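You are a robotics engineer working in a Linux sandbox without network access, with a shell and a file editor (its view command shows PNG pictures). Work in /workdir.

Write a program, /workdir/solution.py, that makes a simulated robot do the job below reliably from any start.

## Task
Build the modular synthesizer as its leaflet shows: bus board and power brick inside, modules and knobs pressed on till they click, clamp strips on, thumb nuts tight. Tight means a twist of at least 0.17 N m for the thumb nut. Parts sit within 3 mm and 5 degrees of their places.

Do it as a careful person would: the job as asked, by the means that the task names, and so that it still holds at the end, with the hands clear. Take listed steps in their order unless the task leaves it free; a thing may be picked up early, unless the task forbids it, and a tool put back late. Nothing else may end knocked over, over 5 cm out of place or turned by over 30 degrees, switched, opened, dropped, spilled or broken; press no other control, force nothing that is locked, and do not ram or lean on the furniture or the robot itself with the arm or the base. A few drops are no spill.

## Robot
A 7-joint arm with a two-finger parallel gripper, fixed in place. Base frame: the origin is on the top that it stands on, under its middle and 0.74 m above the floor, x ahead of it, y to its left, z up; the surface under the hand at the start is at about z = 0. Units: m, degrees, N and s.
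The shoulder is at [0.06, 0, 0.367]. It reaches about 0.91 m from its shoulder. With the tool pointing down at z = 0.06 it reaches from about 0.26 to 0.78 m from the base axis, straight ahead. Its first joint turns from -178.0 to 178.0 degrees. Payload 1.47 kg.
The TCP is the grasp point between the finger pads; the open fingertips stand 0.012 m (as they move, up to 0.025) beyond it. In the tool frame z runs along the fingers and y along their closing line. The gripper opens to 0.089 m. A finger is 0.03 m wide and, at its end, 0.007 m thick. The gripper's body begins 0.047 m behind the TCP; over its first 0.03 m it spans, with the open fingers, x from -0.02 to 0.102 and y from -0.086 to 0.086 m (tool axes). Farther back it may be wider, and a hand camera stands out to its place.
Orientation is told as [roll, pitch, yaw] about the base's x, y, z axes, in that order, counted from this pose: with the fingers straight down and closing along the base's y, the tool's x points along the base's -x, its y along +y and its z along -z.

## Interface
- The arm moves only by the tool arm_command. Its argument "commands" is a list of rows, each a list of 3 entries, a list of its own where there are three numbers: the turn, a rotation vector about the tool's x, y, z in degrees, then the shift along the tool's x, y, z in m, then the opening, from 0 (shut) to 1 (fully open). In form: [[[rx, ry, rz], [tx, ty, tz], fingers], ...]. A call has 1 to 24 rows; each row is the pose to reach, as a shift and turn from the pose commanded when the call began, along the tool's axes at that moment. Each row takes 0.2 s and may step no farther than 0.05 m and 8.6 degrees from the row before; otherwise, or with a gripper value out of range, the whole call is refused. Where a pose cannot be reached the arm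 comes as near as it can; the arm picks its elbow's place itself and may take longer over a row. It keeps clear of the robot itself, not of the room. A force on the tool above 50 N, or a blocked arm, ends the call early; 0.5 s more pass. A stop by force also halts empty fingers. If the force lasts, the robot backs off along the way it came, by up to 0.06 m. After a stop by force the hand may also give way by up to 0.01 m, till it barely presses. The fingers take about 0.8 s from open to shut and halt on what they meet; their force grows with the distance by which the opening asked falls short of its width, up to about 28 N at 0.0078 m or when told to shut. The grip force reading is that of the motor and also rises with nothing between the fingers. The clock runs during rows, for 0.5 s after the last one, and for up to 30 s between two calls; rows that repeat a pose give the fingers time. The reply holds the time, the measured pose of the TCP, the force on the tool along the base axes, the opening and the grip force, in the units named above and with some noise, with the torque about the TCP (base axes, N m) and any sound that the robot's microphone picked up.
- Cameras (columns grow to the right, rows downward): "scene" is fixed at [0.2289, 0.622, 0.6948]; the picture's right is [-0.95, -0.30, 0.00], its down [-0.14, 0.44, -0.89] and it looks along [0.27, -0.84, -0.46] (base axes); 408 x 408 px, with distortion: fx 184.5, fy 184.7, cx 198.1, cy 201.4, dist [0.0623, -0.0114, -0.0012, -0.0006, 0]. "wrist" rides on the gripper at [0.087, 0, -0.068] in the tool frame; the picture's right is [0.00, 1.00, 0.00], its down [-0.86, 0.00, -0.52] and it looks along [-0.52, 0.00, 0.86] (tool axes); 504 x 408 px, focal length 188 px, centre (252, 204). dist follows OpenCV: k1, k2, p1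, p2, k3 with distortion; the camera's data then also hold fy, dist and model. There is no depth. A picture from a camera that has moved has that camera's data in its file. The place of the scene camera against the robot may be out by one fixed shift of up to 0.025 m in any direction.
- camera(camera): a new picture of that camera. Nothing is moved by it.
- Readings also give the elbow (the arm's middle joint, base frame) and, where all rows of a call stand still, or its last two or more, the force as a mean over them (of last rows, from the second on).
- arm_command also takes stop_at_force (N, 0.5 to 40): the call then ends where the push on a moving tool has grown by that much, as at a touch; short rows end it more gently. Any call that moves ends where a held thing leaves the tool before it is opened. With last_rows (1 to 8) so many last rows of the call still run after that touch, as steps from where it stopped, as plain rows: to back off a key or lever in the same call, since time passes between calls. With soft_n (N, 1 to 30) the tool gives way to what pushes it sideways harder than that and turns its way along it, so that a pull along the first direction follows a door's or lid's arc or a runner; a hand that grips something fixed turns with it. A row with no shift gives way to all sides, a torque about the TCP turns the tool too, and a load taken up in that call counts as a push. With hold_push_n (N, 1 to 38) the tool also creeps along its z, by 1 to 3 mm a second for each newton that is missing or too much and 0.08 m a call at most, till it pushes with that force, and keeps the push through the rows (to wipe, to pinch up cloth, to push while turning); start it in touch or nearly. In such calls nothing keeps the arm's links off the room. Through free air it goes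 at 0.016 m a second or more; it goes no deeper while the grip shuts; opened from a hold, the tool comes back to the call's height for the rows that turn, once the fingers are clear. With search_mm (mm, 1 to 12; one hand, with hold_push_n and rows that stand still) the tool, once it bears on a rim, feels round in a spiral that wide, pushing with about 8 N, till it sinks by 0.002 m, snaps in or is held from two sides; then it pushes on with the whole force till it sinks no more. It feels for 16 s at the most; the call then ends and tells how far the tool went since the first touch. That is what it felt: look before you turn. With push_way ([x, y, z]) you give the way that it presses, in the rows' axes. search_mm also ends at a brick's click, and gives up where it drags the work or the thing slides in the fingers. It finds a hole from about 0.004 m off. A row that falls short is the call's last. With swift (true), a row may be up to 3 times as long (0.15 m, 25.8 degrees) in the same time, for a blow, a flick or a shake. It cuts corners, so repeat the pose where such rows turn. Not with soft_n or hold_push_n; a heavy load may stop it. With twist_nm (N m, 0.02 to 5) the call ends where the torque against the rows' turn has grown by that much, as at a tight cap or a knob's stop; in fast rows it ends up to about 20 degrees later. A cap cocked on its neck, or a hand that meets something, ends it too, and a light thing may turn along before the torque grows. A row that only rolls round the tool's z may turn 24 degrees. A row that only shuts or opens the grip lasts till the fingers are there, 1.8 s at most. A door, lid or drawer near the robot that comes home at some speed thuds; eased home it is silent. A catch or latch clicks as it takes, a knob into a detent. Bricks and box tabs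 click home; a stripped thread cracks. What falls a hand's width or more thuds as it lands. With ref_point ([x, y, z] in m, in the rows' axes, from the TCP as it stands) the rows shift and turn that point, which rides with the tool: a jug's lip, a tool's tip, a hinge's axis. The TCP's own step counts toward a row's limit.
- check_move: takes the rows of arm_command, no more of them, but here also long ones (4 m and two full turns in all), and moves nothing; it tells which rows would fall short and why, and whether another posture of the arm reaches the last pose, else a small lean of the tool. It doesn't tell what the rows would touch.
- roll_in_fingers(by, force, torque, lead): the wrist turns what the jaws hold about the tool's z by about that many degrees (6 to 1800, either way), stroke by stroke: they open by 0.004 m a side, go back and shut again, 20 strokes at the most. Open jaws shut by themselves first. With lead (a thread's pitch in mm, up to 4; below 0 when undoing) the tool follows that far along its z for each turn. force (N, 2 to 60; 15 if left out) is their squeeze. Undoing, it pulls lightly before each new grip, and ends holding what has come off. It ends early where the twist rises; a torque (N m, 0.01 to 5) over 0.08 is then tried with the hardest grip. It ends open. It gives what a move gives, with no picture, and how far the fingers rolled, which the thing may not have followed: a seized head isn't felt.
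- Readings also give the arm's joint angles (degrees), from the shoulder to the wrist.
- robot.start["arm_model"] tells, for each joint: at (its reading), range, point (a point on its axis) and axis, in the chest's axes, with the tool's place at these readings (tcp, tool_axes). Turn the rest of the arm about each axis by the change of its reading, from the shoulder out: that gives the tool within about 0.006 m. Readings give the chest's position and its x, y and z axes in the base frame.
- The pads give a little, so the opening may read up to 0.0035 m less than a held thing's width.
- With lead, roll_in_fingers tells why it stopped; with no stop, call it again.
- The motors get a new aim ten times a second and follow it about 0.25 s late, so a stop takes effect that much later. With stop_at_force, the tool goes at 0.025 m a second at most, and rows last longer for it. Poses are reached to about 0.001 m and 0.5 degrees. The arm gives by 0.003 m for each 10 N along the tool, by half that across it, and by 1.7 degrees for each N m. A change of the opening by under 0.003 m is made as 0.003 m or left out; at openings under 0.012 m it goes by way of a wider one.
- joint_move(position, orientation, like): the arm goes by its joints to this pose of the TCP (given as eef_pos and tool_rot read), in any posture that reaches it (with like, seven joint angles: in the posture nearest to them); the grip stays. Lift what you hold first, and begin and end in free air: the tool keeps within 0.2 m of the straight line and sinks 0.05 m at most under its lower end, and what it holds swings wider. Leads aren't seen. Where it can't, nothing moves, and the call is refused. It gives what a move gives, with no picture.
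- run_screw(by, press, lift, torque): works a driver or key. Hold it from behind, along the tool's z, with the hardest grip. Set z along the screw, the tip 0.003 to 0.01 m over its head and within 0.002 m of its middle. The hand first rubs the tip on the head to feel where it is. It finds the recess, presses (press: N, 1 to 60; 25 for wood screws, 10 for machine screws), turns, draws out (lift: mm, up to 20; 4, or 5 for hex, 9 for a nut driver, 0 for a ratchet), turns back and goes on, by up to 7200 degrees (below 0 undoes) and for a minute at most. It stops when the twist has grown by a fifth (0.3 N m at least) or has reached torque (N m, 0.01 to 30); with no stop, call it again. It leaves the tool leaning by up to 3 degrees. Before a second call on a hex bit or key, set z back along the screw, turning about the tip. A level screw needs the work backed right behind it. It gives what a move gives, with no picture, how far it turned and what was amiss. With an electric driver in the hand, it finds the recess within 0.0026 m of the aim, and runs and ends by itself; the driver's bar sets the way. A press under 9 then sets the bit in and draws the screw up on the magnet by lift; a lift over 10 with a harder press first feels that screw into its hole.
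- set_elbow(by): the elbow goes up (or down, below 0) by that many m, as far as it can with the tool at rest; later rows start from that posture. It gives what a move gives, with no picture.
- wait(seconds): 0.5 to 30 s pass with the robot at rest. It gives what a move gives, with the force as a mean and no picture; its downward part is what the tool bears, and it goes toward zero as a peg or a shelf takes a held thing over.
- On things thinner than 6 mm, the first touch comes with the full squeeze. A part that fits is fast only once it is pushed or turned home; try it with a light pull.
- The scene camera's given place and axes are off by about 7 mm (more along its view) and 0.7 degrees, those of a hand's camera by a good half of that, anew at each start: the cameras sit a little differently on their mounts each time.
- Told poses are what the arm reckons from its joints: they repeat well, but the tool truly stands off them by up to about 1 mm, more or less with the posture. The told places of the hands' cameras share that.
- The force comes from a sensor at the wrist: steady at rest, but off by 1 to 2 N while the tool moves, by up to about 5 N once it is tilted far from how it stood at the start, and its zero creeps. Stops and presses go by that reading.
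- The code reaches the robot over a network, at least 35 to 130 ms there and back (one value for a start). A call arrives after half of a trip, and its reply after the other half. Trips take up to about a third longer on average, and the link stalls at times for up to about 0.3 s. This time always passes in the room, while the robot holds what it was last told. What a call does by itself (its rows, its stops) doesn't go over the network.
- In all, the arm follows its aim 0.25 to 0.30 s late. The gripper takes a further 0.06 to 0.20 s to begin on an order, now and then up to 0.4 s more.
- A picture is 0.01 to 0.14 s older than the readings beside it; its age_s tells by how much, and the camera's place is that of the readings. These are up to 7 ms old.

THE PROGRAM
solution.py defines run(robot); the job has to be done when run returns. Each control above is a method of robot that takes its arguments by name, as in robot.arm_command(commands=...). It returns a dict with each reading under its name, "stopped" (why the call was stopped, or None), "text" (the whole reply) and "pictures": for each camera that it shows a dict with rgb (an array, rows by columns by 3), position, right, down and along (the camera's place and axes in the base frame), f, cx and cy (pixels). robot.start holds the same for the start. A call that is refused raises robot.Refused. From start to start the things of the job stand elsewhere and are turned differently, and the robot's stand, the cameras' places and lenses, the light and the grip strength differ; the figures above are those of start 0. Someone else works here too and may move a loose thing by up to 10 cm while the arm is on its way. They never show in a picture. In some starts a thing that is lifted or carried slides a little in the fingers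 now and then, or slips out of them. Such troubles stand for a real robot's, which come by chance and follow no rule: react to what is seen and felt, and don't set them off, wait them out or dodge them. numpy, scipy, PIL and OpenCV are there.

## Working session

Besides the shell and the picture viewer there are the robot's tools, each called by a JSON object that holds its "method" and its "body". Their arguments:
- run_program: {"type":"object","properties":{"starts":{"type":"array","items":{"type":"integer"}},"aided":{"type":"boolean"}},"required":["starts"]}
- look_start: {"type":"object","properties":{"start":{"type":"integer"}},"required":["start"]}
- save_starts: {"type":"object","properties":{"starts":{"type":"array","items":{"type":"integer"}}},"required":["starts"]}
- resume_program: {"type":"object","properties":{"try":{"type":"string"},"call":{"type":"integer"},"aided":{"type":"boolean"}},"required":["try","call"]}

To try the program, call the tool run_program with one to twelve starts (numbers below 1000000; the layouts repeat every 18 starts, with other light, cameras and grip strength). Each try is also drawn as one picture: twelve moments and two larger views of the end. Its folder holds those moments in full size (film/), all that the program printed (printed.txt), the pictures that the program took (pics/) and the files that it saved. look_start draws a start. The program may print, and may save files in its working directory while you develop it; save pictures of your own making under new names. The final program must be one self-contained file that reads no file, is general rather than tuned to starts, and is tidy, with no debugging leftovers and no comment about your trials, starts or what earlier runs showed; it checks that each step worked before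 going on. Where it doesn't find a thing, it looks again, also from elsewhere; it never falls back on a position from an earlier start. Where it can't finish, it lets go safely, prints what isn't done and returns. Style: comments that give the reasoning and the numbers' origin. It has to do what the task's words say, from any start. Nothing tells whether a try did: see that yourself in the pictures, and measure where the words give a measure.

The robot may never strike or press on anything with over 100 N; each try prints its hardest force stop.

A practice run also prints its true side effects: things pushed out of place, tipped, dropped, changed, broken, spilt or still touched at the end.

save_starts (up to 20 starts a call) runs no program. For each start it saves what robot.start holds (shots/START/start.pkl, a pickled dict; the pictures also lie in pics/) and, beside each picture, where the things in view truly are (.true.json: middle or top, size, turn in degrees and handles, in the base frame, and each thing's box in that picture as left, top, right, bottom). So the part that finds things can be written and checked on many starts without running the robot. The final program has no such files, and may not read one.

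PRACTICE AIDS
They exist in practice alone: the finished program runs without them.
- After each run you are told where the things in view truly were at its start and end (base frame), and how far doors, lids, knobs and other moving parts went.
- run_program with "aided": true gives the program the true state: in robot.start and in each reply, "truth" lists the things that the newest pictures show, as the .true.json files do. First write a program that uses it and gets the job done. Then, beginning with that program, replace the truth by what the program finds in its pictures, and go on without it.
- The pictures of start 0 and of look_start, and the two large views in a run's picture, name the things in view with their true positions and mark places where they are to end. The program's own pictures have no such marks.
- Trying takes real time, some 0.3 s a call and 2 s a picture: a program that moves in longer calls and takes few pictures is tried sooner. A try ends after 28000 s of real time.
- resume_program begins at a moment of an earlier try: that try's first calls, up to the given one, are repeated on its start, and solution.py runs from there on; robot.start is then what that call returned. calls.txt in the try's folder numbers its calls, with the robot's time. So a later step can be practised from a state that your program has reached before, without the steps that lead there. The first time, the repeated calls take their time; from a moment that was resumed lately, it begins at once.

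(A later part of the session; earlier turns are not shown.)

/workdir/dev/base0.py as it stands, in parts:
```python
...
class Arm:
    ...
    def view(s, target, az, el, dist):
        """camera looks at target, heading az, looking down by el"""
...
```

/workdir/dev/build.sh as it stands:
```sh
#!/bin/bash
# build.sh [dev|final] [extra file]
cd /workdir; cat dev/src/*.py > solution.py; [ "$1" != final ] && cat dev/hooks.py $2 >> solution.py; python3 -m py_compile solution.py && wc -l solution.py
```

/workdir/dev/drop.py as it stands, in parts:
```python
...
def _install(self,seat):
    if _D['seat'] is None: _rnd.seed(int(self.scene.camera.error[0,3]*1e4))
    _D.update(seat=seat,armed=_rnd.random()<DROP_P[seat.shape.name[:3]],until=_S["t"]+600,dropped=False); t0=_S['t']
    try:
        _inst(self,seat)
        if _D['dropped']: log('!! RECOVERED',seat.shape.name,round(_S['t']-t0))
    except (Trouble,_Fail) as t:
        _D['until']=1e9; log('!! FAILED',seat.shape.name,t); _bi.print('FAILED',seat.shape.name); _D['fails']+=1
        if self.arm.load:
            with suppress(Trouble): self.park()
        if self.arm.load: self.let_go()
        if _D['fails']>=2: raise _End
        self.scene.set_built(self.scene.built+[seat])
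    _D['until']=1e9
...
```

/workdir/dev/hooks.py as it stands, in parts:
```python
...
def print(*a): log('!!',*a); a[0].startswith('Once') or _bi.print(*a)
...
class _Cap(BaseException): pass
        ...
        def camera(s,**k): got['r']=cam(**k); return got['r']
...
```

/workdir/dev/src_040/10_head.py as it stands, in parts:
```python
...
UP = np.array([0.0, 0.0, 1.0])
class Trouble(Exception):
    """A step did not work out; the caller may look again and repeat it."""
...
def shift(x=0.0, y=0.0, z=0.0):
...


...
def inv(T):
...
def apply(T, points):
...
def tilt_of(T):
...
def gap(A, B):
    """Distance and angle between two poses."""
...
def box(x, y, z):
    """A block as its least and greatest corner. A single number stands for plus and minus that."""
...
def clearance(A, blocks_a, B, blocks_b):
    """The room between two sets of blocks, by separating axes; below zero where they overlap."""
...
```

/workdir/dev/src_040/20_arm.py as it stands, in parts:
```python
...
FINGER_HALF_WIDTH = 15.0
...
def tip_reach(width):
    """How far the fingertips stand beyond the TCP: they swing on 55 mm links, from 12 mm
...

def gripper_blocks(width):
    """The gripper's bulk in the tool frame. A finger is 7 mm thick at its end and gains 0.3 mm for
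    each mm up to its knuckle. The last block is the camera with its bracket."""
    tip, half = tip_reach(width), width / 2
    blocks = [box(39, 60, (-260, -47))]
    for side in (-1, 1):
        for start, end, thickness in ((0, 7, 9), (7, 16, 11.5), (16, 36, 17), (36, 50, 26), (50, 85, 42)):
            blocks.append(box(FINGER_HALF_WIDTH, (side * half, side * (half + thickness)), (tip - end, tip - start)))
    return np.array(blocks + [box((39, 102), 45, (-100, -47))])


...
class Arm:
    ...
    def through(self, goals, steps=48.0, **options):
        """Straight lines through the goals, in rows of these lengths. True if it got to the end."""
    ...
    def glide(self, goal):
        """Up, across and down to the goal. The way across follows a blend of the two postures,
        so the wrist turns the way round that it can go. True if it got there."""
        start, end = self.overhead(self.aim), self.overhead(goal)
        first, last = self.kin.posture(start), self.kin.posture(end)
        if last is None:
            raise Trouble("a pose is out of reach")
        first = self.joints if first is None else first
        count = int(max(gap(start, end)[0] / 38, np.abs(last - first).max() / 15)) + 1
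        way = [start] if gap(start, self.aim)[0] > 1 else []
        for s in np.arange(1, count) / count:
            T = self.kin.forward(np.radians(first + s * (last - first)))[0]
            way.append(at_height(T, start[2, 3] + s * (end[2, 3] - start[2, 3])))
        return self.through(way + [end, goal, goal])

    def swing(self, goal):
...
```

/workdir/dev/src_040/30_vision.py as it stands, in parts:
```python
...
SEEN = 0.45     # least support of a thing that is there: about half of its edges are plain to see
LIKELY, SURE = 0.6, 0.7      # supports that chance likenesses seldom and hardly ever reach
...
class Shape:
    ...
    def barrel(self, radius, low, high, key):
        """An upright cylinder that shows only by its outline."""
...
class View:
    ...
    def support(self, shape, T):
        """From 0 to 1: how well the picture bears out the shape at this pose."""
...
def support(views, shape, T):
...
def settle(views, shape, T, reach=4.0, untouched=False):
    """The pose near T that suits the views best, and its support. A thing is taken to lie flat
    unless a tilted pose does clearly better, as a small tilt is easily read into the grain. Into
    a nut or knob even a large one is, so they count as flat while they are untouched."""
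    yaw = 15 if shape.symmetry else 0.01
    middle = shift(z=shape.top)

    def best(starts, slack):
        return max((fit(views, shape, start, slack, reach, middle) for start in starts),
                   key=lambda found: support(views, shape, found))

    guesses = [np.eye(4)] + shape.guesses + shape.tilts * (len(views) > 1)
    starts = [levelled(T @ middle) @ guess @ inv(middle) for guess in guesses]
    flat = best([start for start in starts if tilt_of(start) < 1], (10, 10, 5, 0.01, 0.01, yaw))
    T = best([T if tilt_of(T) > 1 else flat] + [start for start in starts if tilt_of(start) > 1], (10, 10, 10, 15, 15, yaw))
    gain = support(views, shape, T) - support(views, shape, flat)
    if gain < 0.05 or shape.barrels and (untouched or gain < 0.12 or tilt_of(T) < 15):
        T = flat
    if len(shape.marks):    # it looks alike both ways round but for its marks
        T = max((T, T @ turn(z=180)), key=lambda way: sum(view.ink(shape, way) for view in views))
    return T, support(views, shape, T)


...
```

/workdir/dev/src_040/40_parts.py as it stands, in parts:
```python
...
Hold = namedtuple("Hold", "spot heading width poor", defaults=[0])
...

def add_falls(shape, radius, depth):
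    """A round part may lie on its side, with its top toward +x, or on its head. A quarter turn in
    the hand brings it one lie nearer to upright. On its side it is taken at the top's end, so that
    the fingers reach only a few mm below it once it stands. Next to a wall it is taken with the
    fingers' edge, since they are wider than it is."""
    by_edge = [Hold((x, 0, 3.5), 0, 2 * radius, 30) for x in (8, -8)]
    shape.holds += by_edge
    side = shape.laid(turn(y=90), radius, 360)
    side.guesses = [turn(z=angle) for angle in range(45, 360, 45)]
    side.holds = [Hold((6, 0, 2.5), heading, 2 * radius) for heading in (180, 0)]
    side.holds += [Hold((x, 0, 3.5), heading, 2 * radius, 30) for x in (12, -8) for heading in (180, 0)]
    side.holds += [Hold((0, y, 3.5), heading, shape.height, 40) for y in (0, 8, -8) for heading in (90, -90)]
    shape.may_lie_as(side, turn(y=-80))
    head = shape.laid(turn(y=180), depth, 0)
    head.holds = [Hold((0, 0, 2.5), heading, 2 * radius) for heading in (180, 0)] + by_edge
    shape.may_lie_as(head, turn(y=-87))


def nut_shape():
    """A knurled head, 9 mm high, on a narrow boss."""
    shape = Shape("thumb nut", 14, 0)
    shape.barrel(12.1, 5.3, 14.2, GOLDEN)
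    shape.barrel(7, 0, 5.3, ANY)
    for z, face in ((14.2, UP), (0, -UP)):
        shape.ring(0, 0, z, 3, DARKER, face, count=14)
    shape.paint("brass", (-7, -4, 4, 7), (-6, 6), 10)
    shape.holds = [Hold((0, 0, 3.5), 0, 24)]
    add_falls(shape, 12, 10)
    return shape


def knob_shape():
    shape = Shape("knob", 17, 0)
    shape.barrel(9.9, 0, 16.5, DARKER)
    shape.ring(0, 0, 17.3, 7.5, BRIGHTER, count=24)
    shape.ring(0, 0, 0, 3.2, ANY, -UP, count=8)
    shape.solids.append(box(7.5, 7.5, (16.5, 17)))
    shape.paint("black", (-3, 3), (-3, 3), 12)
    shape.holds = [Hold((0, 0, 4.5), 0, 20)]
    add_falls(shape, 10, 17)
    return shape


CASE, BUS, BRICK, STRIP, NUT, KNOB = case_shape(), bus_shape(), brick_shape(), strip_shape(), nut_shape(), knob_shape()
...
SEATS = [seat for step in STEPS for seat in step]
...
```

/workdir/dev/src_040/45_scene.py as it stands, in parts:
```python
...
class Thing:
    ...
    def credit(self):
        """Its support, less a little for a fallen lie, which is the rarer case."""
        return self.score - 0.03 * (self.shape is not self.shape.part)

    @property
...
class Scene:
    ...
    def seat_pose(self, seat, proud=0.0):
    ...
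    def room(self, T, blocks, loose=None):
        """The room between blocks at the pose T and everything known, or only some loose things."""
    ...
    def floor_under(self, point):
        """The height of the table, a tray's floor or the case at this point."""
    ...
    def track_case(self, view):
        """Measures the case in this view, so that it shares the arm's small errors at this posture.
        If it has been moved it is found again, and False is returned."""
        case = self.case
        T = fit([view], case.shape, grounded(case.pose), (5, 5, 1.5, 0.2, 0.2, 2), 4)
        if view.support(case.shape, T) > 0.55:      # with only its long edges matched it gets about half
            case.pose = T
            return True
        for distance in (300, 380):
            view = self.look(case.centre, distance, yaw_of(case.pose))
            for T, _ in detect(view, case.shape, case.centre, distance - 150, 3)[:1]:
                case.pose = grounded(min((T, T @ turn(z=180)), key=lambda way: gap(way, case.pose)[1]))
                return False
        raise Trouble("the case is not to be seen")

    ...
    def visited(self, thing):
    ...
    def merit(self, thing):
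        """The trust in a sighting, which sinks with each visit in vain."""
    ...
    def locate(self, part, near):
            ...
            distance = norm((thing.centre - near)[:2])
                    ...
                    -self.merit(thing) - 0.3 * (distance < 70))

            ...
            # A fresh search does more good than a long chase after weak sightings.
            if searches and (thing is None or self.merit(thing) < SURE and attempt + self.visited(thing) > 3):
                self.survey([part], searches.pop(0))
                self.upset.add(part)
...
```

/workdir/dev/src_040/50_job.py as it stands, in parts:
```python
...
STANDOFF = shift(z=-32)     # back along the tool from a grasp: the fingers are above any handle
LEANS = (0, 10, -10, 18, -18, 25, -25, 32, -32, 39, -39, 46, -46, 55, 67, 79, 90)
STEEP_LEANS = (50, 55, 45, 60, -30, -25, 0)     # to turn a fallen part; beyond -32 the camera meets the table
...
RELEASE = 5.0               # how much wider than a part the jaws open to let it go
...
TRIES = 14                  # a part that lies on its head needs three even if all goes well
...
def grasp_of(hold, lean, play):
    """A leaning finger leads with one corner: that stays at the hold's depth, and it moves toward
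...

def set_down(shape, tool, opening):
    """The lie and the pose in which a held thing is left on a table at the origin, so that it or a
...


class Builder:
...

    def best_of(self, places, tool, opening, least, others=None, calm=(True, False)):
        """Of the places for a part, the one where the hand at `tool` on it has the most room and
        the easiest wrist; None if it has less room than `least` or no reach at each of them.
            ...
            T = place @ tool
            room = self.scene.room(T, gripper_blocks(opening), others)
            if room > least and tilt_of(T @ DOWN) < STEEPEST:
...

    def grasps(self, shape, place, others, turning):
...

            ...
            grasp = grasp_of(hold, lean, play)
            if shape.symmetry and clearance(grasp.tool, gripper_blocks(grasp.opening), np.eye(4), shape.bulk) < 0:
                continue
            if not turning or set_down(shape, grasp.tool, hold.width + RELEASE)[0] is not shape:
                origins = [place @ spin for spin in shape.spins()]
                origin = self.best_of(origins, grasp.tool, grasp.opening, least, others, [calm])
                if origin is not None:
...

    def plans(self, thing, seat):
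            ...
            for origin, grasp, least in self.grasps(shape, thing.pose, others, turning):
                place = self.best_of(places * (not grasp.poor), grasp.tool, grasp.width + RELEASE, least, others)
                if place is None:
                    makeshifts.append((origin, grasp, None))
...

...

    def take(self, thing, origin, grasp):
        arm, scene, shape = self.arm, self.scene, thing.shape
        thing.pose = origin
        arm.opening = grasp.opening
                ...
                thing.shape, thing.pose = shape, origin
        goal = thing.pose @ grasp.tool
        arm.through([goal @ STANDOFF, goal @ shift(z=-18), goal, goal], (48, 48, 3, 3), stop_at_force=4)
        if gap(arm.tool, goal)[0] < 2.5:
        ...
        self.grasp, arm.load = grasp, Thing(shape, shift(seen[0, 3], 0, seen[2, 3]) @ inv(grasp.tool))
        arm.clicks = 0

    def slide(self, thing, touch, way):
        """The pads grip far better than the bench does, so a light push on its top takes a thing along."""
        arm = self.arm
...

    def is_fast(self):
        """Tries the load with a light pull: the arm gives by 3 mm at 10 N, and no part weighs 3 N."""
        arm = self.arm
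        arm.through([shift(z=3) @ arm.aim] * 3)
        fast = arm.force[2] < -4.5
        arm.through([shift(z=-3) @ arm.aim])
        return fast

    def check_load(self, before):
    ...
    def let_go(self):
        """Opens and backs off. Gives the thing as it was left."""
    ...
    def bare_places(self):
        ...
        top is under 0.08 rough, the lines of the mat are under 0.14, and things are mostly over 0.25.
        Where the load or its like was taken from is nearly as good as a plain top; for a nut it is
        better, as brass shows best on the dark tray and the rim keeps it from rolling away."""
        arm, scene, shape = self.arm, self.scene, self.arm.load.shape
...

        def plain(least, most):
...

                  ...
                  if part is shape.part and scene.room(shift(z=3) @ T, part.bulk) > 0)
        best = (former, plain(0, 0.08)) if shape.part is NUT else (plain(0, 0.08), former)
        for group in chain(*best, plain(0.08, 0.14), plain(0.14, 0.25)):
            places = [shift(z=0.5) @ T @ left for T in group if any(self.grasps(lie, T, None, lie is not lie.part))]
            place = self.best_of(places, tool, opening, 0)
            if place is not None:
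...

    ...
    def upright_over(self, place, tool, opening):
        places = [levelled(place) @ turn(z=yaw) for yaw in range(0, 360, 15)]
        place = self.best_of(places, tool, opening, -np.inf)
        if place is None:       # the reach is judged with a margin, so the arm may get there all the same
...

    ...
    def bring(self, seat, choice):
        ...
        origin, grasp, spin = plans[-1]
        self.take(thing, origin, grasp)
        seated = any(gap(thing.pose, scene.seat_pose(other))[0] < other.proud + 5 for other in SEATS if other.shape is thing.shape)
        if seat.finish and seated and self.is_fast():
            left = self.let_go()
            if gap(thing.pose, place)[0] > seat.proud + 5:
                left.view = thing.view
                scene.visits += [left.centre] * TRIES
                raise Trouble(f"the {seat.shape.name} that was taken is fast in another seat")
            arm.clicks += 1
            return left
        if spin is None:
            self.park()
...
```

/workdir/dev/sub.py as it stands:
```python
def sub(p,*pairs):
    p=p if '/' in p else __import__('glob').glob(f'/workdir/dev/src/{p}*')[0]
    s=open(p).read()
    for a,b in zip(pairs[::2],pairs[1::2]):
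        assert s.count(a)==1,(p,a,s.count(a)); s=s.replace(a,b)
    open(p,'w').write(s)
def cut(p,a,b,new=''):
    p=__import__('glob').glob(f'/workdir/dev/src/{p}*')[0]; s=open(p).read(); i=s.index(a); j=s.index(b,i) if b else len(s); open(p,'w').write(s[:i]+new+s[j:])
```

```bash
cd /workdir; cat > /tmp/e.py <<'EOF'
exec(open('/workdir/dev/sub.py').read())
sub('20','''def gripper_blocks(width):
    """The gripper's bulk in the tool frame. A finger is 7 mm thick at its end and gains 0.3 mm for
    each mm up to its knuckle. The last block is the camera with its bracket."""
    tip, half = tip_reach(width), width / 2
''','''def gripper_blocks(width, stroke=0.0):
    """The gripper's bulk in the tool frame, with what the jaws sweep as they close by `stroke`. A finger
    is 7 mm thick at its end and gains 0.3 mm for each mm up to its knuckle. The last block is the camera."""
    tip, half = tip_reach(width), width / 2
''','''            blocks.append(box(FINGER_HALF_WIDTH, (side * half, side * (half + thickness)), (tip - end, tip - start)))
''','''            across = side * (half - stroke / 2), side * (half + thickness)
            blocks.append(box(FINGER_HALF_WIDTH, across, (tip - end, tip - start)))
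''','''        return self.through(way + [end, goal, goal])
''','''        if gap(end, goal)[0] > 10:      # down among the things it goes by feel
            return self.through(way + [end]) and self.through([goal, goal], stop_at_force=8)
        return self.through(way + [end, goal, goal])
''')
sub('30','''    gain = support(views, shape, T) - support(views, shape, flat)
    if gain < 0.05 or shape.barrels and (untouched or gain < 0.12 or tilt_of(T) < 15):
''','''    plain = support(views, shape, flat)
    gain = support(views, shape, T) - plain
    if gain < 0.05 or shape.barrels and (untouched or plain > SEEN or gain < 0.15 or tilt_of(T) < 15):
''','''a nut or knob even a large one is, so they count as flat while they are untouched."""''',
'''a nut or knob even a large one is, so they count as flat unless they have fallen and nothing else fits."""''')
sub('40','''    the fingers reach only a few mm below it once it stands. Next to a wall it is taken with the
    fingers' edge, since they are wider than it is."""
    by_edge = [Hold((x, 0, 3.5), 0, 2 * radius, 30) for x in (8, -8)]
    shape.holds += by_edge
''','''    the fingers reach only a few mm below it once it stands. Next to a wall it is taken with the
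    fingers' edge, since they are wider than it is, or just above the trays' 8.5 mm rim."""
    by_edge = [Hold((x, 0, 3.5), 0, 2 * radius, 30) for x in (8, -8)]
    shape.holds += by_edge + [Hold((0, 0, 10), 0, 2 * radius, 35)]
''','''def add_falls(shape, radius, depth):''','''def add_falls(shape, radius, depth, foot):''',
'''for heading in (180, 0)] + by_edge
''','''for heading in (180, 0)] + by_edge
    head.holds += [Hold((0, 0, 10), 0, 2 * foot, 35)]
''','add_falls(shape, 12, 10)','add_falls(shape, 12, 10, 7)','add_falls(shape, 10, 17)','add_falls(shape, 10, 17, 10)')
sub('45','''        """Its support, less a little for a fallen lie, which is the rarer case."""
        return self.score - 0.03 * (self.shape is not self.shape.part)
''','''        """Its support, less a little for the rarer cases: a fallen lie, and a nut or knob that leans."""
        leaning = bool(self.shape.barrels) and tilt_of(self.pose) > 1
        return self.score - 0.03 * (self.shape is not self.shape.part) - 0.1 * leaning
''','''        if view.support(case.shape, T) > 0.55:      # with only its long edges matched it gets about half
            case.pose = T
            return True
''','''        # With only its long edges matched it gets about half; but not if it has just been seen as a whole.
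        least, case.view = 0.35 if case.view else 0.55, None
        if view.support(case.shape, T) > least:
            case.pose = T
            return True
''','''key=lambda way: gap(way, case.pose)[1]))
''','''key=lambda way: gap(way, case.pose)[1]))
                case.view = view
''','''            if searches and (thing is None or self.merit(thing) < SURE and attempt + self.visited(thing) > 3):
''','''            weak = thing and min(thing.score, self.merit(thing) + 0.2) < SURE and attempt + self.visited(thing) > 3
            if searches and (thing is None or weak):
''')
sub('50','''def set_down(shape, tool, opening):''','''def suits(shape, grasp):
    """Whether the open fingers clear the part; or, if it is round, cover 3 mm of it where it has the hold's width."""
    if shape.symmetry:
        return clearance(grasp.tool, gripper_blocks(grasp.opening), np.eye(4), shape.bulk) >= 0
    frame, _, low, high, _ = min(shape.barrels, key=lambda barrel: abs(2 * barrel[1] - grasp.width))
    x, _, z = apply(inv(grasp.tool) @ frame, np.arange(low + 0.5, high)[:, None] * UP).T
    return np.sum((np.abs(x) < FINGER_HALF_WIDTH) & (z < tip_reach(grasp.width))) >= 3


def set_down(shape, tool, opening):''',
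'''    def best_of(self, places, tool, opening, least, others=None, calm=(True, False)):
        """Of the places for a part, the one where the hand at `tool` on it has the most room and''',
'''    def best_of(self, places, tool, blocks, least, others=None, calm=(True, False)):
        """Of the places for a part, the one where the hand's blocks at `tool` on it have the most room and''',
'self.scene.room(T, gripper_blocks(opening), others)','self.scene.room(T, blocks, others)',
'''            if shape.symmetry and clearance(grasp.tool, gripper_blocks(grasp.opening), np.eye(4), shape.bulk) < 0:
                continue
            if not turning or set_down(shape, grasp.tool, hold.width + RELEASE)[0] is not shape:
''','''            if suits(shape, grasp) and not (turning and set_down(shape, grasp.tool, hold.width + RELEASE)[0] is shape):
''','self.best_of(origins, grasp.tool, grasp.opening, least, others, [calm])','self.best_of(origins, grasp.tool, gripper_blocks(grasp.opening, play), least, others, [calm])',
'''                place = self.best_of(places * (not grasp.poor), grasp.tool, grasp.width + RELEASE, least, others)
''','''                blocks = gripper_blocks(grasp.width + RELEASE)
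                place = self.best_of(places * (not grasp.poor), grasp.tool, blocks, least, others)
''','self.best_of(places, tool, opening, 0)','self.best_of(places, tool, gripper_blocks(opening), 0)',
'self.best_of(places, tool, opening, -np.inf)','self.best_of(places, tool, gripper_blocks(opening), -np.inf)',
'if shape.part is NUT else (plain(0, 0.08), former)','if lie is NUT else (plain(0, 0.08), former)',
'''as good as a plain top; for a nut it is
        better,''','''as good as a plain top; for an upright nut it is
        better,''',
'''    def take(self, thing, origin, grasp):
''','''    def take(self, thing, origin, grasp):
        """Closes the jaws on a thing. False if what they hold on the case turns out to be fast."""
''','''        goal = thing.pose @ grasp.tool
        arm.through([goal @ STANDOFF, goal @ shift(z=-18)''','''        goal, unloaded = thing.pose @ grasp.tool, arm.force[2]
        arm.through([goal @ STANDOFF, goal @ shift(z=-18)''',
'''        arm.clicks = 0

''','''        arm.clicks = 0
        return scene.floor_under(thing.centre) < 5 or self.pull() > unloaded - 4.5

''','''    def is_fast(self):
        """Tries the load with a light pull: the arm gives by 3 mm at 10 N, and no part weighs 3 N."""
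        arm = self.arm
        arm.through([shift(z=3) @ arm.aim] * 3)
        fast = arm.force[2] < -4.5
        arm.through([shift(z=-3) @ arm.aim])
        return fast
''','''    def pull(self):
        """The upward force at a light pull on the load: the arm gives by 3 mm at 10 N, and no part weighs 3 N."""
        arm = self.arm
        arm.through([shift(z=3) @ arm.aim] * 3)
        force = arm.force[2]
        arm.through([shift(z=-3) @ arm.aim])
        return force
''','''        self.take(thing, origin, grasp)
        seated = any(gap(thing.pose, scene.seat_pose(other))[0] < other.proud + 5 for other in SEATS if other.shape is thing.shape)
        if seat.finish and seated and self.is_fast():
            left = self.let_go()
            if gap(thing.pose, place)[0] > seat.proud + 5:
                left.view = thing.view
                scene.visits += [left.centre] * TRIES
                raise Trouble(f"the {seat.shape.name} that was taken is fast in another seat")
            arm.clicks += 1
            return left
''','''        if not self.take(thing, origin, grasp):
            left = self.let_go()
            seats = [other for other in SEATS
                     if other.shape is thing.shape and gap(thing.pose, scene.seat_pose(other))[0] < other.proud + 5]
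            if seat in seats:       # it is home already
                arm.clicks += 1
                return left
            if seats:
                left.view = thing.view
                scene.visits += [left.centre] * TRIES
            raise Trouble(f"what was taken for a loose {seat.shape.name} is fast")
''')
EOF
python3 /tmp/e.py && dev/build.sh dev dev/drop.py; python3 - <<'EOF'
import sys; sys.path.insert(0,'/workdir')
src=''.join(open(f).read() for f in sorted(__import__('glob').glob('/workdir/dev/src/*.py'))); exec(src)
for part in (NUT,KNOB):
  for sh in (part.lies[0],part.lies[2]):
    for h in sh.holds:
        print(part.name,part.lies.index(sh),h.spot,h.heading,h.width,'ok',[l for l in sorted(set(LEANS+STEEP_LEANS)) if abs(l)<62 and suits(sh,grasp_of(h,l,10))], 'turn',[l for l in STEEP_LEANS if suits(sh,grasp_of(h,l,10)) and set_down(sh,grasp_of(h,l,10).tool,h.width+5)[0] is not sh])
EOF
```

```text
2010 solution.py
thumb nut 0 (0, 0, 3.5) 0 24 ok [-46, -39, -32, -30, -25, -18, -10, 0, 10, 18, 25, 32, 39, 45, 46, 50, 55, 60] turn []
thumb nut 0 (8, 0, 3.5) 0 24 ok [-32, -30, -25, -18, -10, 0, 10, 18, 25, 32, 39, 45, 46, 50, 55, 60] turn []
thumb nut 0 (-8, 0, 3.5) 0 24 ok [-46, -39, -32, -30, -25, -18, -10, 0, 10, 18, 25, 32] turn []
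thumb nut 0 (0, 0, 10) 0 24 ok [-46, 0, 45, 46, 50, 55, 60] turn []
thumb nut 2 (0, 0, 2.5) 180 24 ok [-46, -39, -32, -30, -25, -18, -10, 0, 10, 18, 25, 32, 39, 45, 46, 50, 55, 60] turn [50, 55, 60]
thumb nut 2 (0, 0, 2.5) 0 24 ok [-46, -39, -32, -30, -25, -18, -10, 0, 10, 18, 25, 32, 39, 45, 46, 50, 55, 60] turn [-30, -25]
thumb nut 2 (8, 0, 3.5) 0 24 ok [0, 10, 18, 25] turn []
thumb nut 2 (-8, 0, 3.5) 0 24 ok [-25, -18, -10, 0] turn []
thumb nut 2 (0, 0, 10) 0 14 ok [-46, 0, 45, 46, 50, 55, 60] turn []
knob 0 (0, 0, 4.5) 0 20 ok [-46, -39, -32, -30, -25, -18, -10, 0, 10, 18, 25, 32, 39, 45, 46, 50, 55, 60] turn []
knob 0 (8, 0, 3.5) 0 20 ok [-46, -39, -32, -30, -25, -18, -10, 0, 10, 18, 25, 32, 39, 45, 46, 50, 55, 60] turn []
knob 0 (-8, 0, 3.5) 0 20 ok [-46, -39, -32, -30, -25, -18, -10, 0, 10, 18, 25, 32, 39, 45, 46, 50] turn []
knob 0 (0, 0, 10) 0 20 ok [-46, -39, -32, -30, -25, -18, -10, 0, 10, 18, 25, 32, 39, 45, 46, 50, 55, 60] turn []
knob 2 (0, 0, 2.5) 180 20 ok [-46, -39, -32, -30, -25, -18, -10, 0, 10, 18, 25, 32, 39, 45, 46, 50, 55, 60] turn [50, 55, 60]
knob 2 (0, 0, 2.5) 0 20 ok [-46, -39, -32, -30, -25, -18, -10, 0, 10, 18, 25, 32, 39, 45, 46, 50, 55, 60] turn []
knob 2 (8, 0, 3.5) 0 20 ok [-46, -39, -32, -30, -25, -18, -10, 0, 10, 18, 25, 32, 39, 45, 46, 50, 55, 60] turn [-30, -25]
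knob 2 (-8, 0, 3.5) 0 20 ok [-46, -39, -32, -30, -25, -18, -10, 0, 10, 18, 25, 32, 39, 45, 46, 50, 55] turn []
knob 2 (0, 0, 10) 0 20 ok [-46, -39, -32, -30, -25, -18, -10, 0, 10, 18, 25, 32, 39, 45, 46, 50, 55, 60] turn []
```

{"method": "run_program", "body": {"starts": [146,148,152,153,154,155,157,140], "aided": true}}

```text
start 146: the program ran to its end; ended at 1784 s after 599 calls; force stops 2, the hardest at 126 N; side effects: none; picture: runs/041_start146/film.png
truly, at the start (base frame, m): synthesizer case middle [0.44, -0.121, 0.034], turned 134.0 degrees; bus board middle [0.642, 0.032, 0.022], turned 117.0 degrees; power brick middle [0.701, -0.207, 0.013], turned 128.0 degrees; clamp strip middle [0.572, -0.017, 0.022], turned 131.0 degrees; clamp strip middle [0.537, -0.048, 0.022], turned 131.0 degrees; red oscillator module middle [0.749, -0.266, 0.026], turned 128.0 degrees; blue filter module middle [0.636, -0.353, 0.026], turned 128.0 degrees; yellow envelope module middle [0.59, -0.293, 0.026], turned 128.0 degrees; white mixer module middle [0.795, -0.327, 0.026], turned 128.0 degrees; green delay module middle [0.683, -0.413, 0.026], turned 128.0 degrees; thumb nut middle [0.274, 0.002, 0.011], turned 135.0 degrees; thumb nut middle [0.238, 0.038, 0.011], turned 135.0 degrees; thumb nut middle [0.203, 0.073, 0.011], turned 135.0 degrees; thumb nut middle [0.168, 0.108, 0.011], turned 135.0 degrees; encoder knob middle [0.351, 0.08, 0.013], turned 135.0 degrees; encoder knob middle [0.316, 0.115, 0.013], turned 135.0 degrees
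truly, at the end (base frame, m): synthesizer case middle [0.439, -0.122, 0.034], turned 135.0 degrees; clamp strip middle [0.399, -0.163, 0.054], turned 135.0 degrees; clamp strip middle [0.48, -0.082, 0.054], turned 135.0 degrees; red oscillator module middle [0.496, -0.18, 0.05], turned 135.0 degrees; blue filter module middle [0.468, -0.151, 0.05], turned 135.0 degrees; yellow envelope module middle [0.439, -0.122, 0.05], turned 135.0 degrees; white mixer module middle [0.382, -0.064, 0.05], turned 135.0 degrees; green delay module middle [0.41, -0.093, 0.05], turned 135.0 degrees; thumb nut middle [0.393, -0.084, 0.063], turned 13.0 degrees; thumb nut middle [0.484, -0.249, 0.07], turned 60.0 degrees; thumb nut middle [0.394, 0.006, 0.071], turned 61.0 degrees; encoder knob middle [0.276, 0.075, 0.013], turned 135.0 degrees; encoder knob middle [0.313, 0.041, 0.013], turned 135.0 degrees; encoder knob middle [0.242, 0.112, 0.013], turned 135.0 degrees; module tray middle [0.692, -0.31, 0.007], turned 128.0 degrees; strip rest middle [0.579, -0.011, 0.009], turned 131.0 degrees
FAILED thumb nut
FAILED thumb nut
ended

start 148: the program ran to its end; ended at 1253 s after 532 calls; force stops 0; side effects: none; picture: runs/041_start148/film.png
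truly, at the start (base frame, m): synthesizer case middle [0.22, -0.35, 0.034], turned 90.0 degrees; bus board middle [0.46, -0.436, 0.017], turned 73.0 degrees; power brick middle [0.346, -0.587, 0.013], turned 11.0 degrees; clamp strip middle [0.404, -0.328, 0.022], turned 87.0 degrees; clamp strip middle [0.357, -0.326, 0.022], turned 87.0 degrees; red oscillator module middle [0.361, -0.653, 0.026], turned 87.0 degrees; blue filter module middle [0.219, -0.647, 0.026], turned 87.0 degrees; yellow envelope module middle [0.045, -0.567, 0.022], turned -161.0 degrees; white mixer module middle [0.357, -0.729, 0.026], turned 87.0 degrees; green delay module middle [0.215, -0.723, 0.026], turned 87.0 degrees; thumb nut middle [0.195, -0.142, 0.011], turned 90.0 degrees; thumb nut middle [0.195, -0.092, 0.011], turned 90.0 degrees; thumb nut middle [0.195, -0.042, 0.011], turned 90.0 degrees; encoder knob middle [0.305, -0.142, 0.013], turned 90.0 degrees; encoder knob middle [0.305, -0.092, 0.013], turned 90.0 degrees; encoder knob middle [0.25, -0.092, 0.013], turned 90.0 degrees
truly, at the end (base frame, m): synthesizer case middle [0.218, -0.349, 0.034], turned 91.0 degrees; bus board middle [0.192, -0.35, 0.019], turned 90.0 degrees; power brick middle [0.245, -0.349, 0.017], turned 91.0 degrees; clamp strip middle [0.161, -0.351, 0.054], turned 91.0 degrees; clamp strip middle [0.277, -0.349, 0.054], turned 90.0 degrees; red oscillator module middle [0.219, -0.431, 0.05], turned 91.0 degrees; blue filter module middle [0.219, -0.39, 0.05], turned 90.0 degrees; yellow envelope module middle [0.218, -0.349, 0.05], turned 90.0 degrees; white mixer module middle [0.217, -0.267, 0.05], turned 91.0 degrees; green delay module middle [0.218, -0.308, 0.05], turned 91.0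 degrees; thumb nut middle [0.275, -0.226, 0.071], turned -44.0 degrees; thumb nut middle [0.162, -0.472, 0.071], turned 30.0 degrees; thumb nut middle [0.159, -0.228, 0.07], turned -72.0 degrees; thumb nut middle [0.278, -0.47, 0.07], turned -59.0 degrees; encoder knob middle [0.185, -0.309, 0.06], turned 164.0 degrees; encoder knob middle [0.185, -0.349, 0.06], turned 105.0 degrees
The synthesizer is built.

start 152: the program ran to its end; ended at 2400 s after 826 calls; force stops 0; side effects: none; picture: runs/041_start152/film.png
truly, at the start (base frame, m): synthesizer case middle [0.22, -0.4, 0.034], turned 90.0 degrees; bus board middle [0.472, -0.314, 0.012], turned 111.0 degrees; power brick middle [0.359, -0.62, 0.013], turned 90.0 degrees; clamp strip middle [0.389, -0.414, 0.022], turned 91.0 degrees; clamp strip middle [0.342, -0.415, 0.022], turned 91.0 degrees; red oscillator module middle [0.36, -0.696, 0.026], turned 90.0 degrees; blue filter module middle [0.218, -0.695, 0.026], turned 90.0 degrees; yellow envelope module middle [0.214, -0.608, 0.026], turned 102.0 degrees; white mixer module middle [0.359, -0.772, 0.026], turned 90.0 degrees; green delay module middle [0.217, -0.771, 0.026], turned 90.0 degrees; thumb nut middle [0.167, -0.191, 0.011], turned 84.0 degrees; thumb nut middle [0.172, -0.142, 0.011], turned 84.0 degrees; thumb nut middle [0.177, -0.092, 0.011], turned 84.0 degrees; thumb nut middle [0.182, -0.042, 0.011], turned 84.0 degrees; knob tray middle [0.229, -0.122, 0.006], turned 84.0 degrees; strip rest middle [0.398, -0.414, 0.009], turned 91.0 degrees
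truly, at the end (base frame, m): synthesizer case middle [0.22, -0.399, 0.034], turned 90.0 degrees; bus board middle [0.194, -0.4, 0.019], turned 90.0 degrees; power brick middle [0.246, -0.399, 0.017], turned 90.0 degrees; clamp strip middle [0.162, -0.399, 0.054], turned 90.0 degrees; clamp strip middle [0.277, -0.4, 0.054], turned 90.0 degrees; red oscillator module middle [0.22, -0.481, 0.05], turned 90.0 degrees; blue filter module middle [0.22, -0.44, 0.05], turned 90.0 degrees; yellow envelope module middle [0.22, -0.399, 0.05], turned 90.0 degrees; white mixer module middle [0.219, -0.318, 0.05], turned 90.0 degrees; green delay module middle [0.219, -0.359, 0.05], turned 90.0 degrees; thumb nut middle [0.16, -0.278, 0.071], turned 68.0 degrees; thumb nut middle [0.277, -0.277, 0.071], turned 11.0 degrees; thumb nut middle [0.162, -0.522, 0.071], turned 58.0 degrees; encoder knob middle [0.186, -0.359, 0.06], turned 44.0 degrees; encoder knob middle [0.253, -0.4, 0.06], turned 110.0 degrees; encoder knob middle [0.186, -0.318, 0.06], turned 120.0 degrees
FAILED thumb nut
The synthesizer is built.

start 153: the program ran to its end; ended at 2412 s after 809 calls; force stops 0; side effects: none; picture: runs/041_start153/film.png
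truly, at the start (base frame, m): synthesizer case middle [0.474, -0.155, 0.034], turned 137.0 degrees; bus board middle [0.631, 0.02, 0.025], turned 141.0 degrees; power brick middle [0.7, -0.222, 0.013], turned -140.0 degrees; clamp strip middle [0.597, -0.023, 0.022], turned 141.0 degrees; clamp strip middle [0.568, -0.06, 0.022], turned 141.0 degrees; red oscillator module middle [0.776, -0.28, 0.026], turned 135.0 degrees; blue filter module middle [0.676, -0.38, 0.026], turned 135.0 degrees; yellow envelope module middle [0.622, -0.327, 0.026], turned 135.0 degrees; white mixer module middle [0.83, -0.334, 0.026], turned 135.0 degrees; green delay module middle [0.73, -0.434, 0.026], turned 135.0 degrees; thumb nut middle [0.309, -0.033, 0.011], turned 135.0 degrees; thumb nut middle [0.274, 0.002, 0.011], turned 135.0 degrees; thumb nut middle [0.238, 0.038, 0.011], turned 135.0 degrees; thumb nut middle [0.203, 0.073, 0.011], turned 135.0 degrees; encoder knob middle [0.387, 0.045, 0.013], turned 135.0 degrees; encoder knob middle [0.351, 0.08, 0.013], turned 135.0 degrees
truly, at the end (base frame, m): synthesizer case middle [0.474, -0.155, 0.034], turned 137.0 degrees; clamp strip middle [0.435, -0.198, 0.054], turned 137.0 degrees; clamp strip middle [0.515, -0.114, 0.054], turned 137.0 degrees; red oscillator module middle [0.533, -0.211, 0.05], turned 137.0 degrees; blue filter module middle [0.504, -0.183, 0.05], turned 137.0 degrees; yellow envelope module middle [0.474, -0.155, 0.05], turned 137.0 degrees; white mixer module middle [0.414, -0.1, 0.05], turned 137.0 degrees; green delay module middle [0.444, -0.128, 0.05], turned 137.0 degrees; thumb nut middle [0.345, -0.115, 0.071], turned 137.0 degrees; thumb nut middle [0.425, -0.03, 0.071], turned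 77.0 degrees; thumb nut middle [0.559, -0.215, 0.062], turned -8.0 degrees; thumb nut middle [0.523, -0.281, 0.071], turned 110.0 degrees; encoder knob middle [0.263, -0.173, 0.009], turned 96.0 degrees; encoder knob middle [0.556, -0.187, 0.06], turned -147.0 degrees; encoder knob middle [0.481, -0.207, 0.06], turned 157.0 degrees; encoder knob middle [0.511, -0.235, 0.06], turned -28.0 degrees
FAILED thumb nut
FAILED knob
ended

start 154: the program ran to its end; ended at 3012 s after 945 calls; force stops 0; side effects: none; picture: runs/041_start154/film.png
truly, at the start (base frame, m): synthesizer case middle [0.226, -0.339, 0.034], turned 92.0 degrees; bus board middle [0.476, -0.331, 0.025], turned 85.0 degrees; power brick middle [0.356, -0.587, 0.013], turned 98.0 degrees; clamp strip middle [0.405, -0.339, 0.022], turned 90.0 degrees; clamp strip middle [0.358, -0.339, 0.022], turned 90.0 degrees; red oscillator module middle [0.351, -0.647, 0.026], turned 90.0 degrees; blue filter module middle [0.209, -0.647, 0.026], turned 90.0 degrees; yellow envelope module middle [0.209, -0.571, 0.026], turned 90.0 degrees; white mixer module middle [0.351, -0.723, 0.026], turned 90.0 degrees; green delay module middle [0.209, -0.723, 0.026], turned 90.0 degrees; thumb nut middle [0.195, -0.142, 0.011], turned 90.0 degrees; thumb nut middle [0.195, -0.092, 0.011], turned 90.0 degrees; thumb nut middle [0.195, -0.042, 0.011], turned 90.0 degrees; thumb nut middle [0.195, 0.008, 0.011], turned 90.0 degrees; encoder knob middle [0.305, -0.142, 0.013], turned 90.0 degrees; encoder knob middle [0.305, -0.092, 0.013], turned 90.0 degrees
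truly, at the end (base frame, m): synthesizer case middle [0.223, -0.338, 0.034], turned 93.0 degrees; clamp strip middle [0.164, -0.342, 0.054], turned 93.0 degrees; clamp strip middle [0.281, -0.336, 0.054], turned 93.0 degrees; red oscillator module middle [0.227, -0.42, 0.05], turned 92.0 degrees; blue filter module middle [0.225, -0.379, 0.05], turned 93.0 degrees; yellow envelope module middle [0.223, -0.338, 0.05], turned 93.0 degrees; white mixer module middle [0.219, -0.257, 0.05], turned 93.0 degrees; green delay module middle [0.221, -0.298, 0.05], turned 93.0 degrees; thumb nut middle [0.29, -0.183, 0.007], turned -53.0 degrees; thumb nut middle [0.159, -0.219, 0.071], turned 19.0 degrees; thumb nut middle [0.171, -0.463, 0.07], turned 16.0 degrees; thumb nut middle [0.276, -0.214, 0.071], turned -108.0 degrees; encoder knob middle [0.194, -0.421, 0.06], turned 173.0 degrees; encoder knob middle [0.26, -0.419, 0.06], turned 22.0 degrees; encoder knob middle [0.256, -0.337, 0.06], turned 113.0 degrees; encoder knob middle [0.192, -0.381, 0.06], turned -95.0 degrees
FAILED thumb nut
FAILED knob
ended

start 155: the program ran to its end; ended at 1825 s after 689 calls; force stops 0; side effects: none; picture: runs/041_start155/film.png
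truly, at the start (base frame, m): synthesizer case middle [0.467, -0.15, 0.034], turned 136.0 degrees; bus board middle [0.611, -0.005, 0.025], turned 135.0 degrees; power brick middle [0.741, -0.209, 0.013], turned -138.0 degrees; clamp strip middle [0.572, -0.044, 0.022], turned 135.0 degrees; clamp strip middle [0.539, -0.077, 0.022], turned 135.0 degrees; red oscillator module middle [0.776, -0.28, 0.026], turned 135.0 degrees; blue filter module middle [0.676, -0.38, 0.026], turned 135.0 degrees; yellow envelope module middle [0.622, -0.327, 0.026], turned 135.0 degrees; white mixer module middle [0.83, -0.334, 0.026], turned 135.0 degrees; green delay module middle [0.73, -0.434, 0.026], turned 135.0 degrees; thumb nut middle [0.309, -0.033, 0.011], turned 135.0 degrees; thumb nut middle [0.274, 0.002, 0.011], turned 135.0 degrees; thumb nut middle [0.238, 0.038, 0.011], turned 135.0 degrees; thumb nut middle [0.203, 0.073, 0.011], turned 135.0 degrees; encoder knob middle [0.387, 0.045, 0.013], turned 135.0 degrees; encoder knob middle [0.351, 0.08, 0.013], turned 135.0 degrees
truly, at the end (base frame, m): synthesizer case middle [0.467, -0.15, 0.034], turned 136.0 degrees; bus board middle [0.449, -0.169, 0.019], turned 136.0 degrees; power brick middle [0.484, -0.132, 0.017], turned -44.0 degrees; clamp strip middle [0.427, -0.193, 0.054], turned 136.0 degrees; clamp strip middle [0.507, -0.109, 0.054], turned 136.0 degrees; red oscillator module middle [0.525, -0.207, 0.05], turned 136.0 degrees; blue filter module middle [0.496, -0.179, 0.05], turned 136.0 degrees; yellow envelope module middle [0.467, -0.15, 0.05], turned 136.0 degrees; white mixer module middle [0.408, -0.094, 0.05], turned 136.0 degrees; green delay module middle [0.437, -0.122, 0.05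], turned 136.0 degrees; thumb nut middle [0.314, -0.094, 0.012], turned -136.0 degrees; thumb nut middle [0.419, -0.024, 0.071], turned 148.0 degrees; thumb nut middle [0.339, -0.107, 0.07], turned 13.0 degrees; encoder knob middle [0.444, -0.174, 0.06], turned -135.0 degrees; encoder knob middle [0.49, -0.127, 0.06], turned 150.0 degrees; encoder knob middle [0.473, -0.202, 0.06], turned 166.0 degrees
FAILED thumb nut
The synthesizer is built.

start 157: the program ran to its end; ended at 1754 s after 498 calls; force stops 0; side effects: none; picture: runs/041_start157/film.png
truly, at the start (base frame, m): synthesizer case middle [0.474, -0.163, 0.034], turned 135.0 degrees; bus board middle [0.678, 0.009, 0.015], turned -47.0 degrees; power brick middle [0.737, -0.225, 0.013], turned 62.0 degrees; clamp strip middle [0.6, -0.049, 0.022], turned 133.0 degrees; clamp strip middle [0.566, -0.081, 0.022], turned 133.0 degrees; red oscillator module middle [0.776, -0.28, 0.026], turned 135.0 degrees; blue filter module middle [0.676, -0.38, 0.026], turned 135.0 degrees; yellow envelope module middle [0.622, -0.327, 0.026], turned 135.0 degrees; white mixer module middle [0.83, -0.334, 0.026], turned 135.0 degrees; green delay module middle [0.73, -0.434, 0.026], turned 135.0 degrees; thumb nut middle [0.296, -0.039, 0.011], turned 128.0 degrees; thumb nut middle [0.265, 0.0, 0.011], turned 128.0 degrees; thumb nut middle [0.235, 0.04, 0.011], turned 128.0 degrees; thumb nut middle [0.204, 0.079, 0.011], turned 128.0 degrees; encoder knob middle [0.383, 0.028, 0.013], turned 128.0 degrees; encoder knob middle [0.352, 0.068, 0.013], turned 128.0 degrees
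truly, at the end (base frame, m): synthesizer case middle [0.473, -0.162, 0.034], turned 135.0 degrees; clamp strip middle [0.434, -0.203, 0.054], turned 135.0 degrees; clamp strip middle [0.514, -0.122, 0.054], turned 135.0 degrees; red oscillator module middle [0.531, -0.22, 0.05], turned 135.0 degrees; blue filter module middle [0.502, -0.191, 0.05], turned 135.0 degrees; yellow envelope module middle [0.473, -0.162, 0.05], turned 135.0 degrees; white mixer module middle [0.396, -0.401, 0.02], turned 106.0 degrees; green delay module middle [0.444, -0.134, 0.05], turned 135.0 degrees; thumb nut middle [0.428, -0.035, 0.07], turned 11.0 degrees; thumb nut middle [0.519, -0.29, 0.071], turned 87.0 degrees; thumb nut middle [0.531, -0.418, 0.007], turned -177.0 degrees; encoder knob middle [0.396, 0.035, 0.013], turned 131.0 degrees; encoder knob middle [0.363, 0.073, 0.013], turned 131.0 degrees; encoder knob middle [0.321, 0.037, 0.013], turned 131.0 degrees; encoder knob middle [0.33, 0.11, 0.013], turned 131.0 degrees; encoder knob middle [0.298, 0.148, 0.013], turned 131.0 degrees
FAILED white module
FAILED thumb nut
ended

start 140: the program ran to its end; ended at 1870 s after 740 calls; force stops 0; side effects: none; picture: runs/041_start140/film.png
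truly, at the start (base frame, m): synthesizer case middle [0.22, -0.35, 0.034], turned 90.0 degrees; bus board middle [0.488, -0.42, 0.019], turned -95.0 degrees; power brick middle [0.392, -0.581, 0.013], turned 133.0 degrees; clamp strip middle [0.401, -0.373, 0.022], turned 92.0 degrees; clamp strip middle [0.354, -0.375, 0.022], turned 92.0 degrees; red oscillator module middle [0.351, -0.647, 0.026], turned 90.0 degrees; blue filter module middle [0.209, -0.647, 0.026], turned 90.0 degrees; yellow envelope module middle [0.209, -0.571, 0.026], turned 90.0 degrees; white mixer module middle [0.351, -0.723, 0.026], turned 90.0 degrees; green delay module middle [0.209, -0.723, 0.026], turned 90.0 degrees; encoder knob middle [0.305, -0.142, 0.013], turned 90.0 degrees; encoder knob middle [0.305, -0.092, 0.013], turned 90.0 degrees; encoder knob middle [0.305, -0.042, 0.013], turned 90.0 degrees; encoder knob middle [0.305, 0.008, 0.013], turned 90.0 degrees; knob tray middle [0.25, -0.067, 0.006], turned 90.0 degrees; strip rest middle [0.41, -0.373, 0.009], turned 92.0 degrees
truly, at the end (base frame, m): synthesizer case middle [0.218, -0.35, 0.034], turned 90.0 degrees; bus board middle [0.192, -0.35, 0.019], turned 90.0 degrees; power brick middle [0.245, -0.35, 0.017], turned -90.0 degrees; clamp strip middle [0.161, -0.35, 0.054], turned 90.0 degrees; clamp strip middle [0.277, -0.351, 0.054], turned 90.0 degrees; red oscillator module middle [0.218, -0.432, 0.05], turned 90.0 degrees; blue filter module middle [0.218, -0.391, 0.05], turned 90.0 degrees; yellow envelope module middle [0.218, -0.35, 0.05], turned 90.0 degrees; white mixer module middle [0.219, -0.268, 0.05], turned 89.0 degrees; green delay module middle [0.218, -0.309, 0.05], turned 90.0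 degrees; thumb nut middle [0.277, -0.228, 0.071], turned -45.0 degrees; thumb nut middle [0.161, -0.228, 0.071], turned -137.0 degrees; encoder knob middle [0.251, -0.35, 0.06], turned 180.0 degrees; encoder knob middle [0.185, -0.39, 0.06], turned -31.0 degrees; encoder knob middle [0.185, -0.309, 0.06], turned 120.0 degrees; encoder knob middle [0.185, -0.35, 0.06], turned 104.0 degrees
The synthesizer is built.
```

```bash
cd /workdir; grep -an "force above\|blocked" runs/041_start*/log.txt | cut -c1-260; for d in runs/041*; do echo "## $d: $(grep -a 'RECOVERED\|FAILED' $d/log.txt | sed 's/  */ /g; s/!! //; s/thumb //; s/RECOVERED/ok/; s/\.[0-9] / /' | tr '\n' ';' | cut -c1-330)"; done
```

```text
## runs/041_start140:  513 ok nut 74; 583 ok nut 70; 994 ok nut 411;1333 ok nut 339;1527 ok knob 108;1868 ok knob 187;
## runs/041_start146:  504 ok nut 67; 582 ok nut 78;1182 FAILED nut time;1783 FAILED nut time;
## runs/041_start148:  516 ok nut 71; 611 ok nut 95; 700 ok nut 89; 794 ok nut 94; 876 ok knob 82;1035 ok knob 74;1251 ok knob 126;
## runs/041_start152:  531 ok nut 73; 617 ok nut 86; 781 ok nut 164;1400 FAILED nut time;1569 ok knob 71;1643 ok knob 74;
## runs/041_start153:  523 ok nut 64; 603 ok nut 80; 831 ok nut 228;1432 FAILED nut time;1701 ok knob 269;1811 ok knob 67;2411 FAILED knob time;
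## runs/041_start154:  559 ok nut 74; 659 ok nut 100; 990 ok nut 331;1600 FAILED nut time;1932 ok knob 89;2403 ok knob 470;3011 FAILED knob time;
## runs/041_start155:  588 ok nut 71; 654 ok nut 66; 872 ok nut 219;1475 FAILED nut time;1668 ok knob 62;1772 ok knob 70;
## runs/041_start157:  924 FAILED white module time;1038 ok nut 64;1105 ok nut 66;1713 FAILED nut time;
```

```bash
cd /workdir; grep -an "stopped" runs/041_start146/log.txt | grep -av "TOUCH" | cut -c1-300; cat runs/041_start146/printed.txt | tail -5
```

```text
300: 433.6    #193 arm_4 hold_p=8 search=4 [-20.6 -55.8 77.2 y179.3 T1.8] F [0.0, 0.1, 0.4] w 16.0 [  4  26 -15 132  19  25  18] the tool went since the first touch: [-0.0019, -0.0001, -0.0043] | stopped in row 4: it sank and bears again, or is held from two sides
346: 502.1    #221 arm_4 hold_p=8 search=4 [-124.6 60.6 95.7 y179.9 T17.4] F [0.6, -0.6, 1.2] w 23.6 [-16  38 -18 104  19  58   0] the tool went since the first touch: [-0.0022, -0.0021, -0.0045] | stopped in row 4: it sank and bears again, or is held from two sides
633:1182.8    #427 arm_2 [154.1 19.8 74.2 y0.1 T0.6] F [0.4, -0.7, 0.4] w 20.0 [  37    6  -33  170   30    6 -161] stops so far: 1, the hardest at 51 N | stopped in row 2: the force on the tool passed its limit at 51 N (the readings are from after the stop)
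731:1452.8    #508 arm_3 [151.3 54.4 70.1 y-1.6 T6.7] F [0.0, -1.7, 0.9] w 34.4 [  55    9  -53  173   21    2 -152] stops so far: 2, the hardest at 126 N | stopped in row 2: the force on the tool passed its limit at 126 N (the readings are from after the stop)
870:    if not self.stopped and self.glide(goal):
FAILED thumb nut
FAILED thumb nut
ended
```

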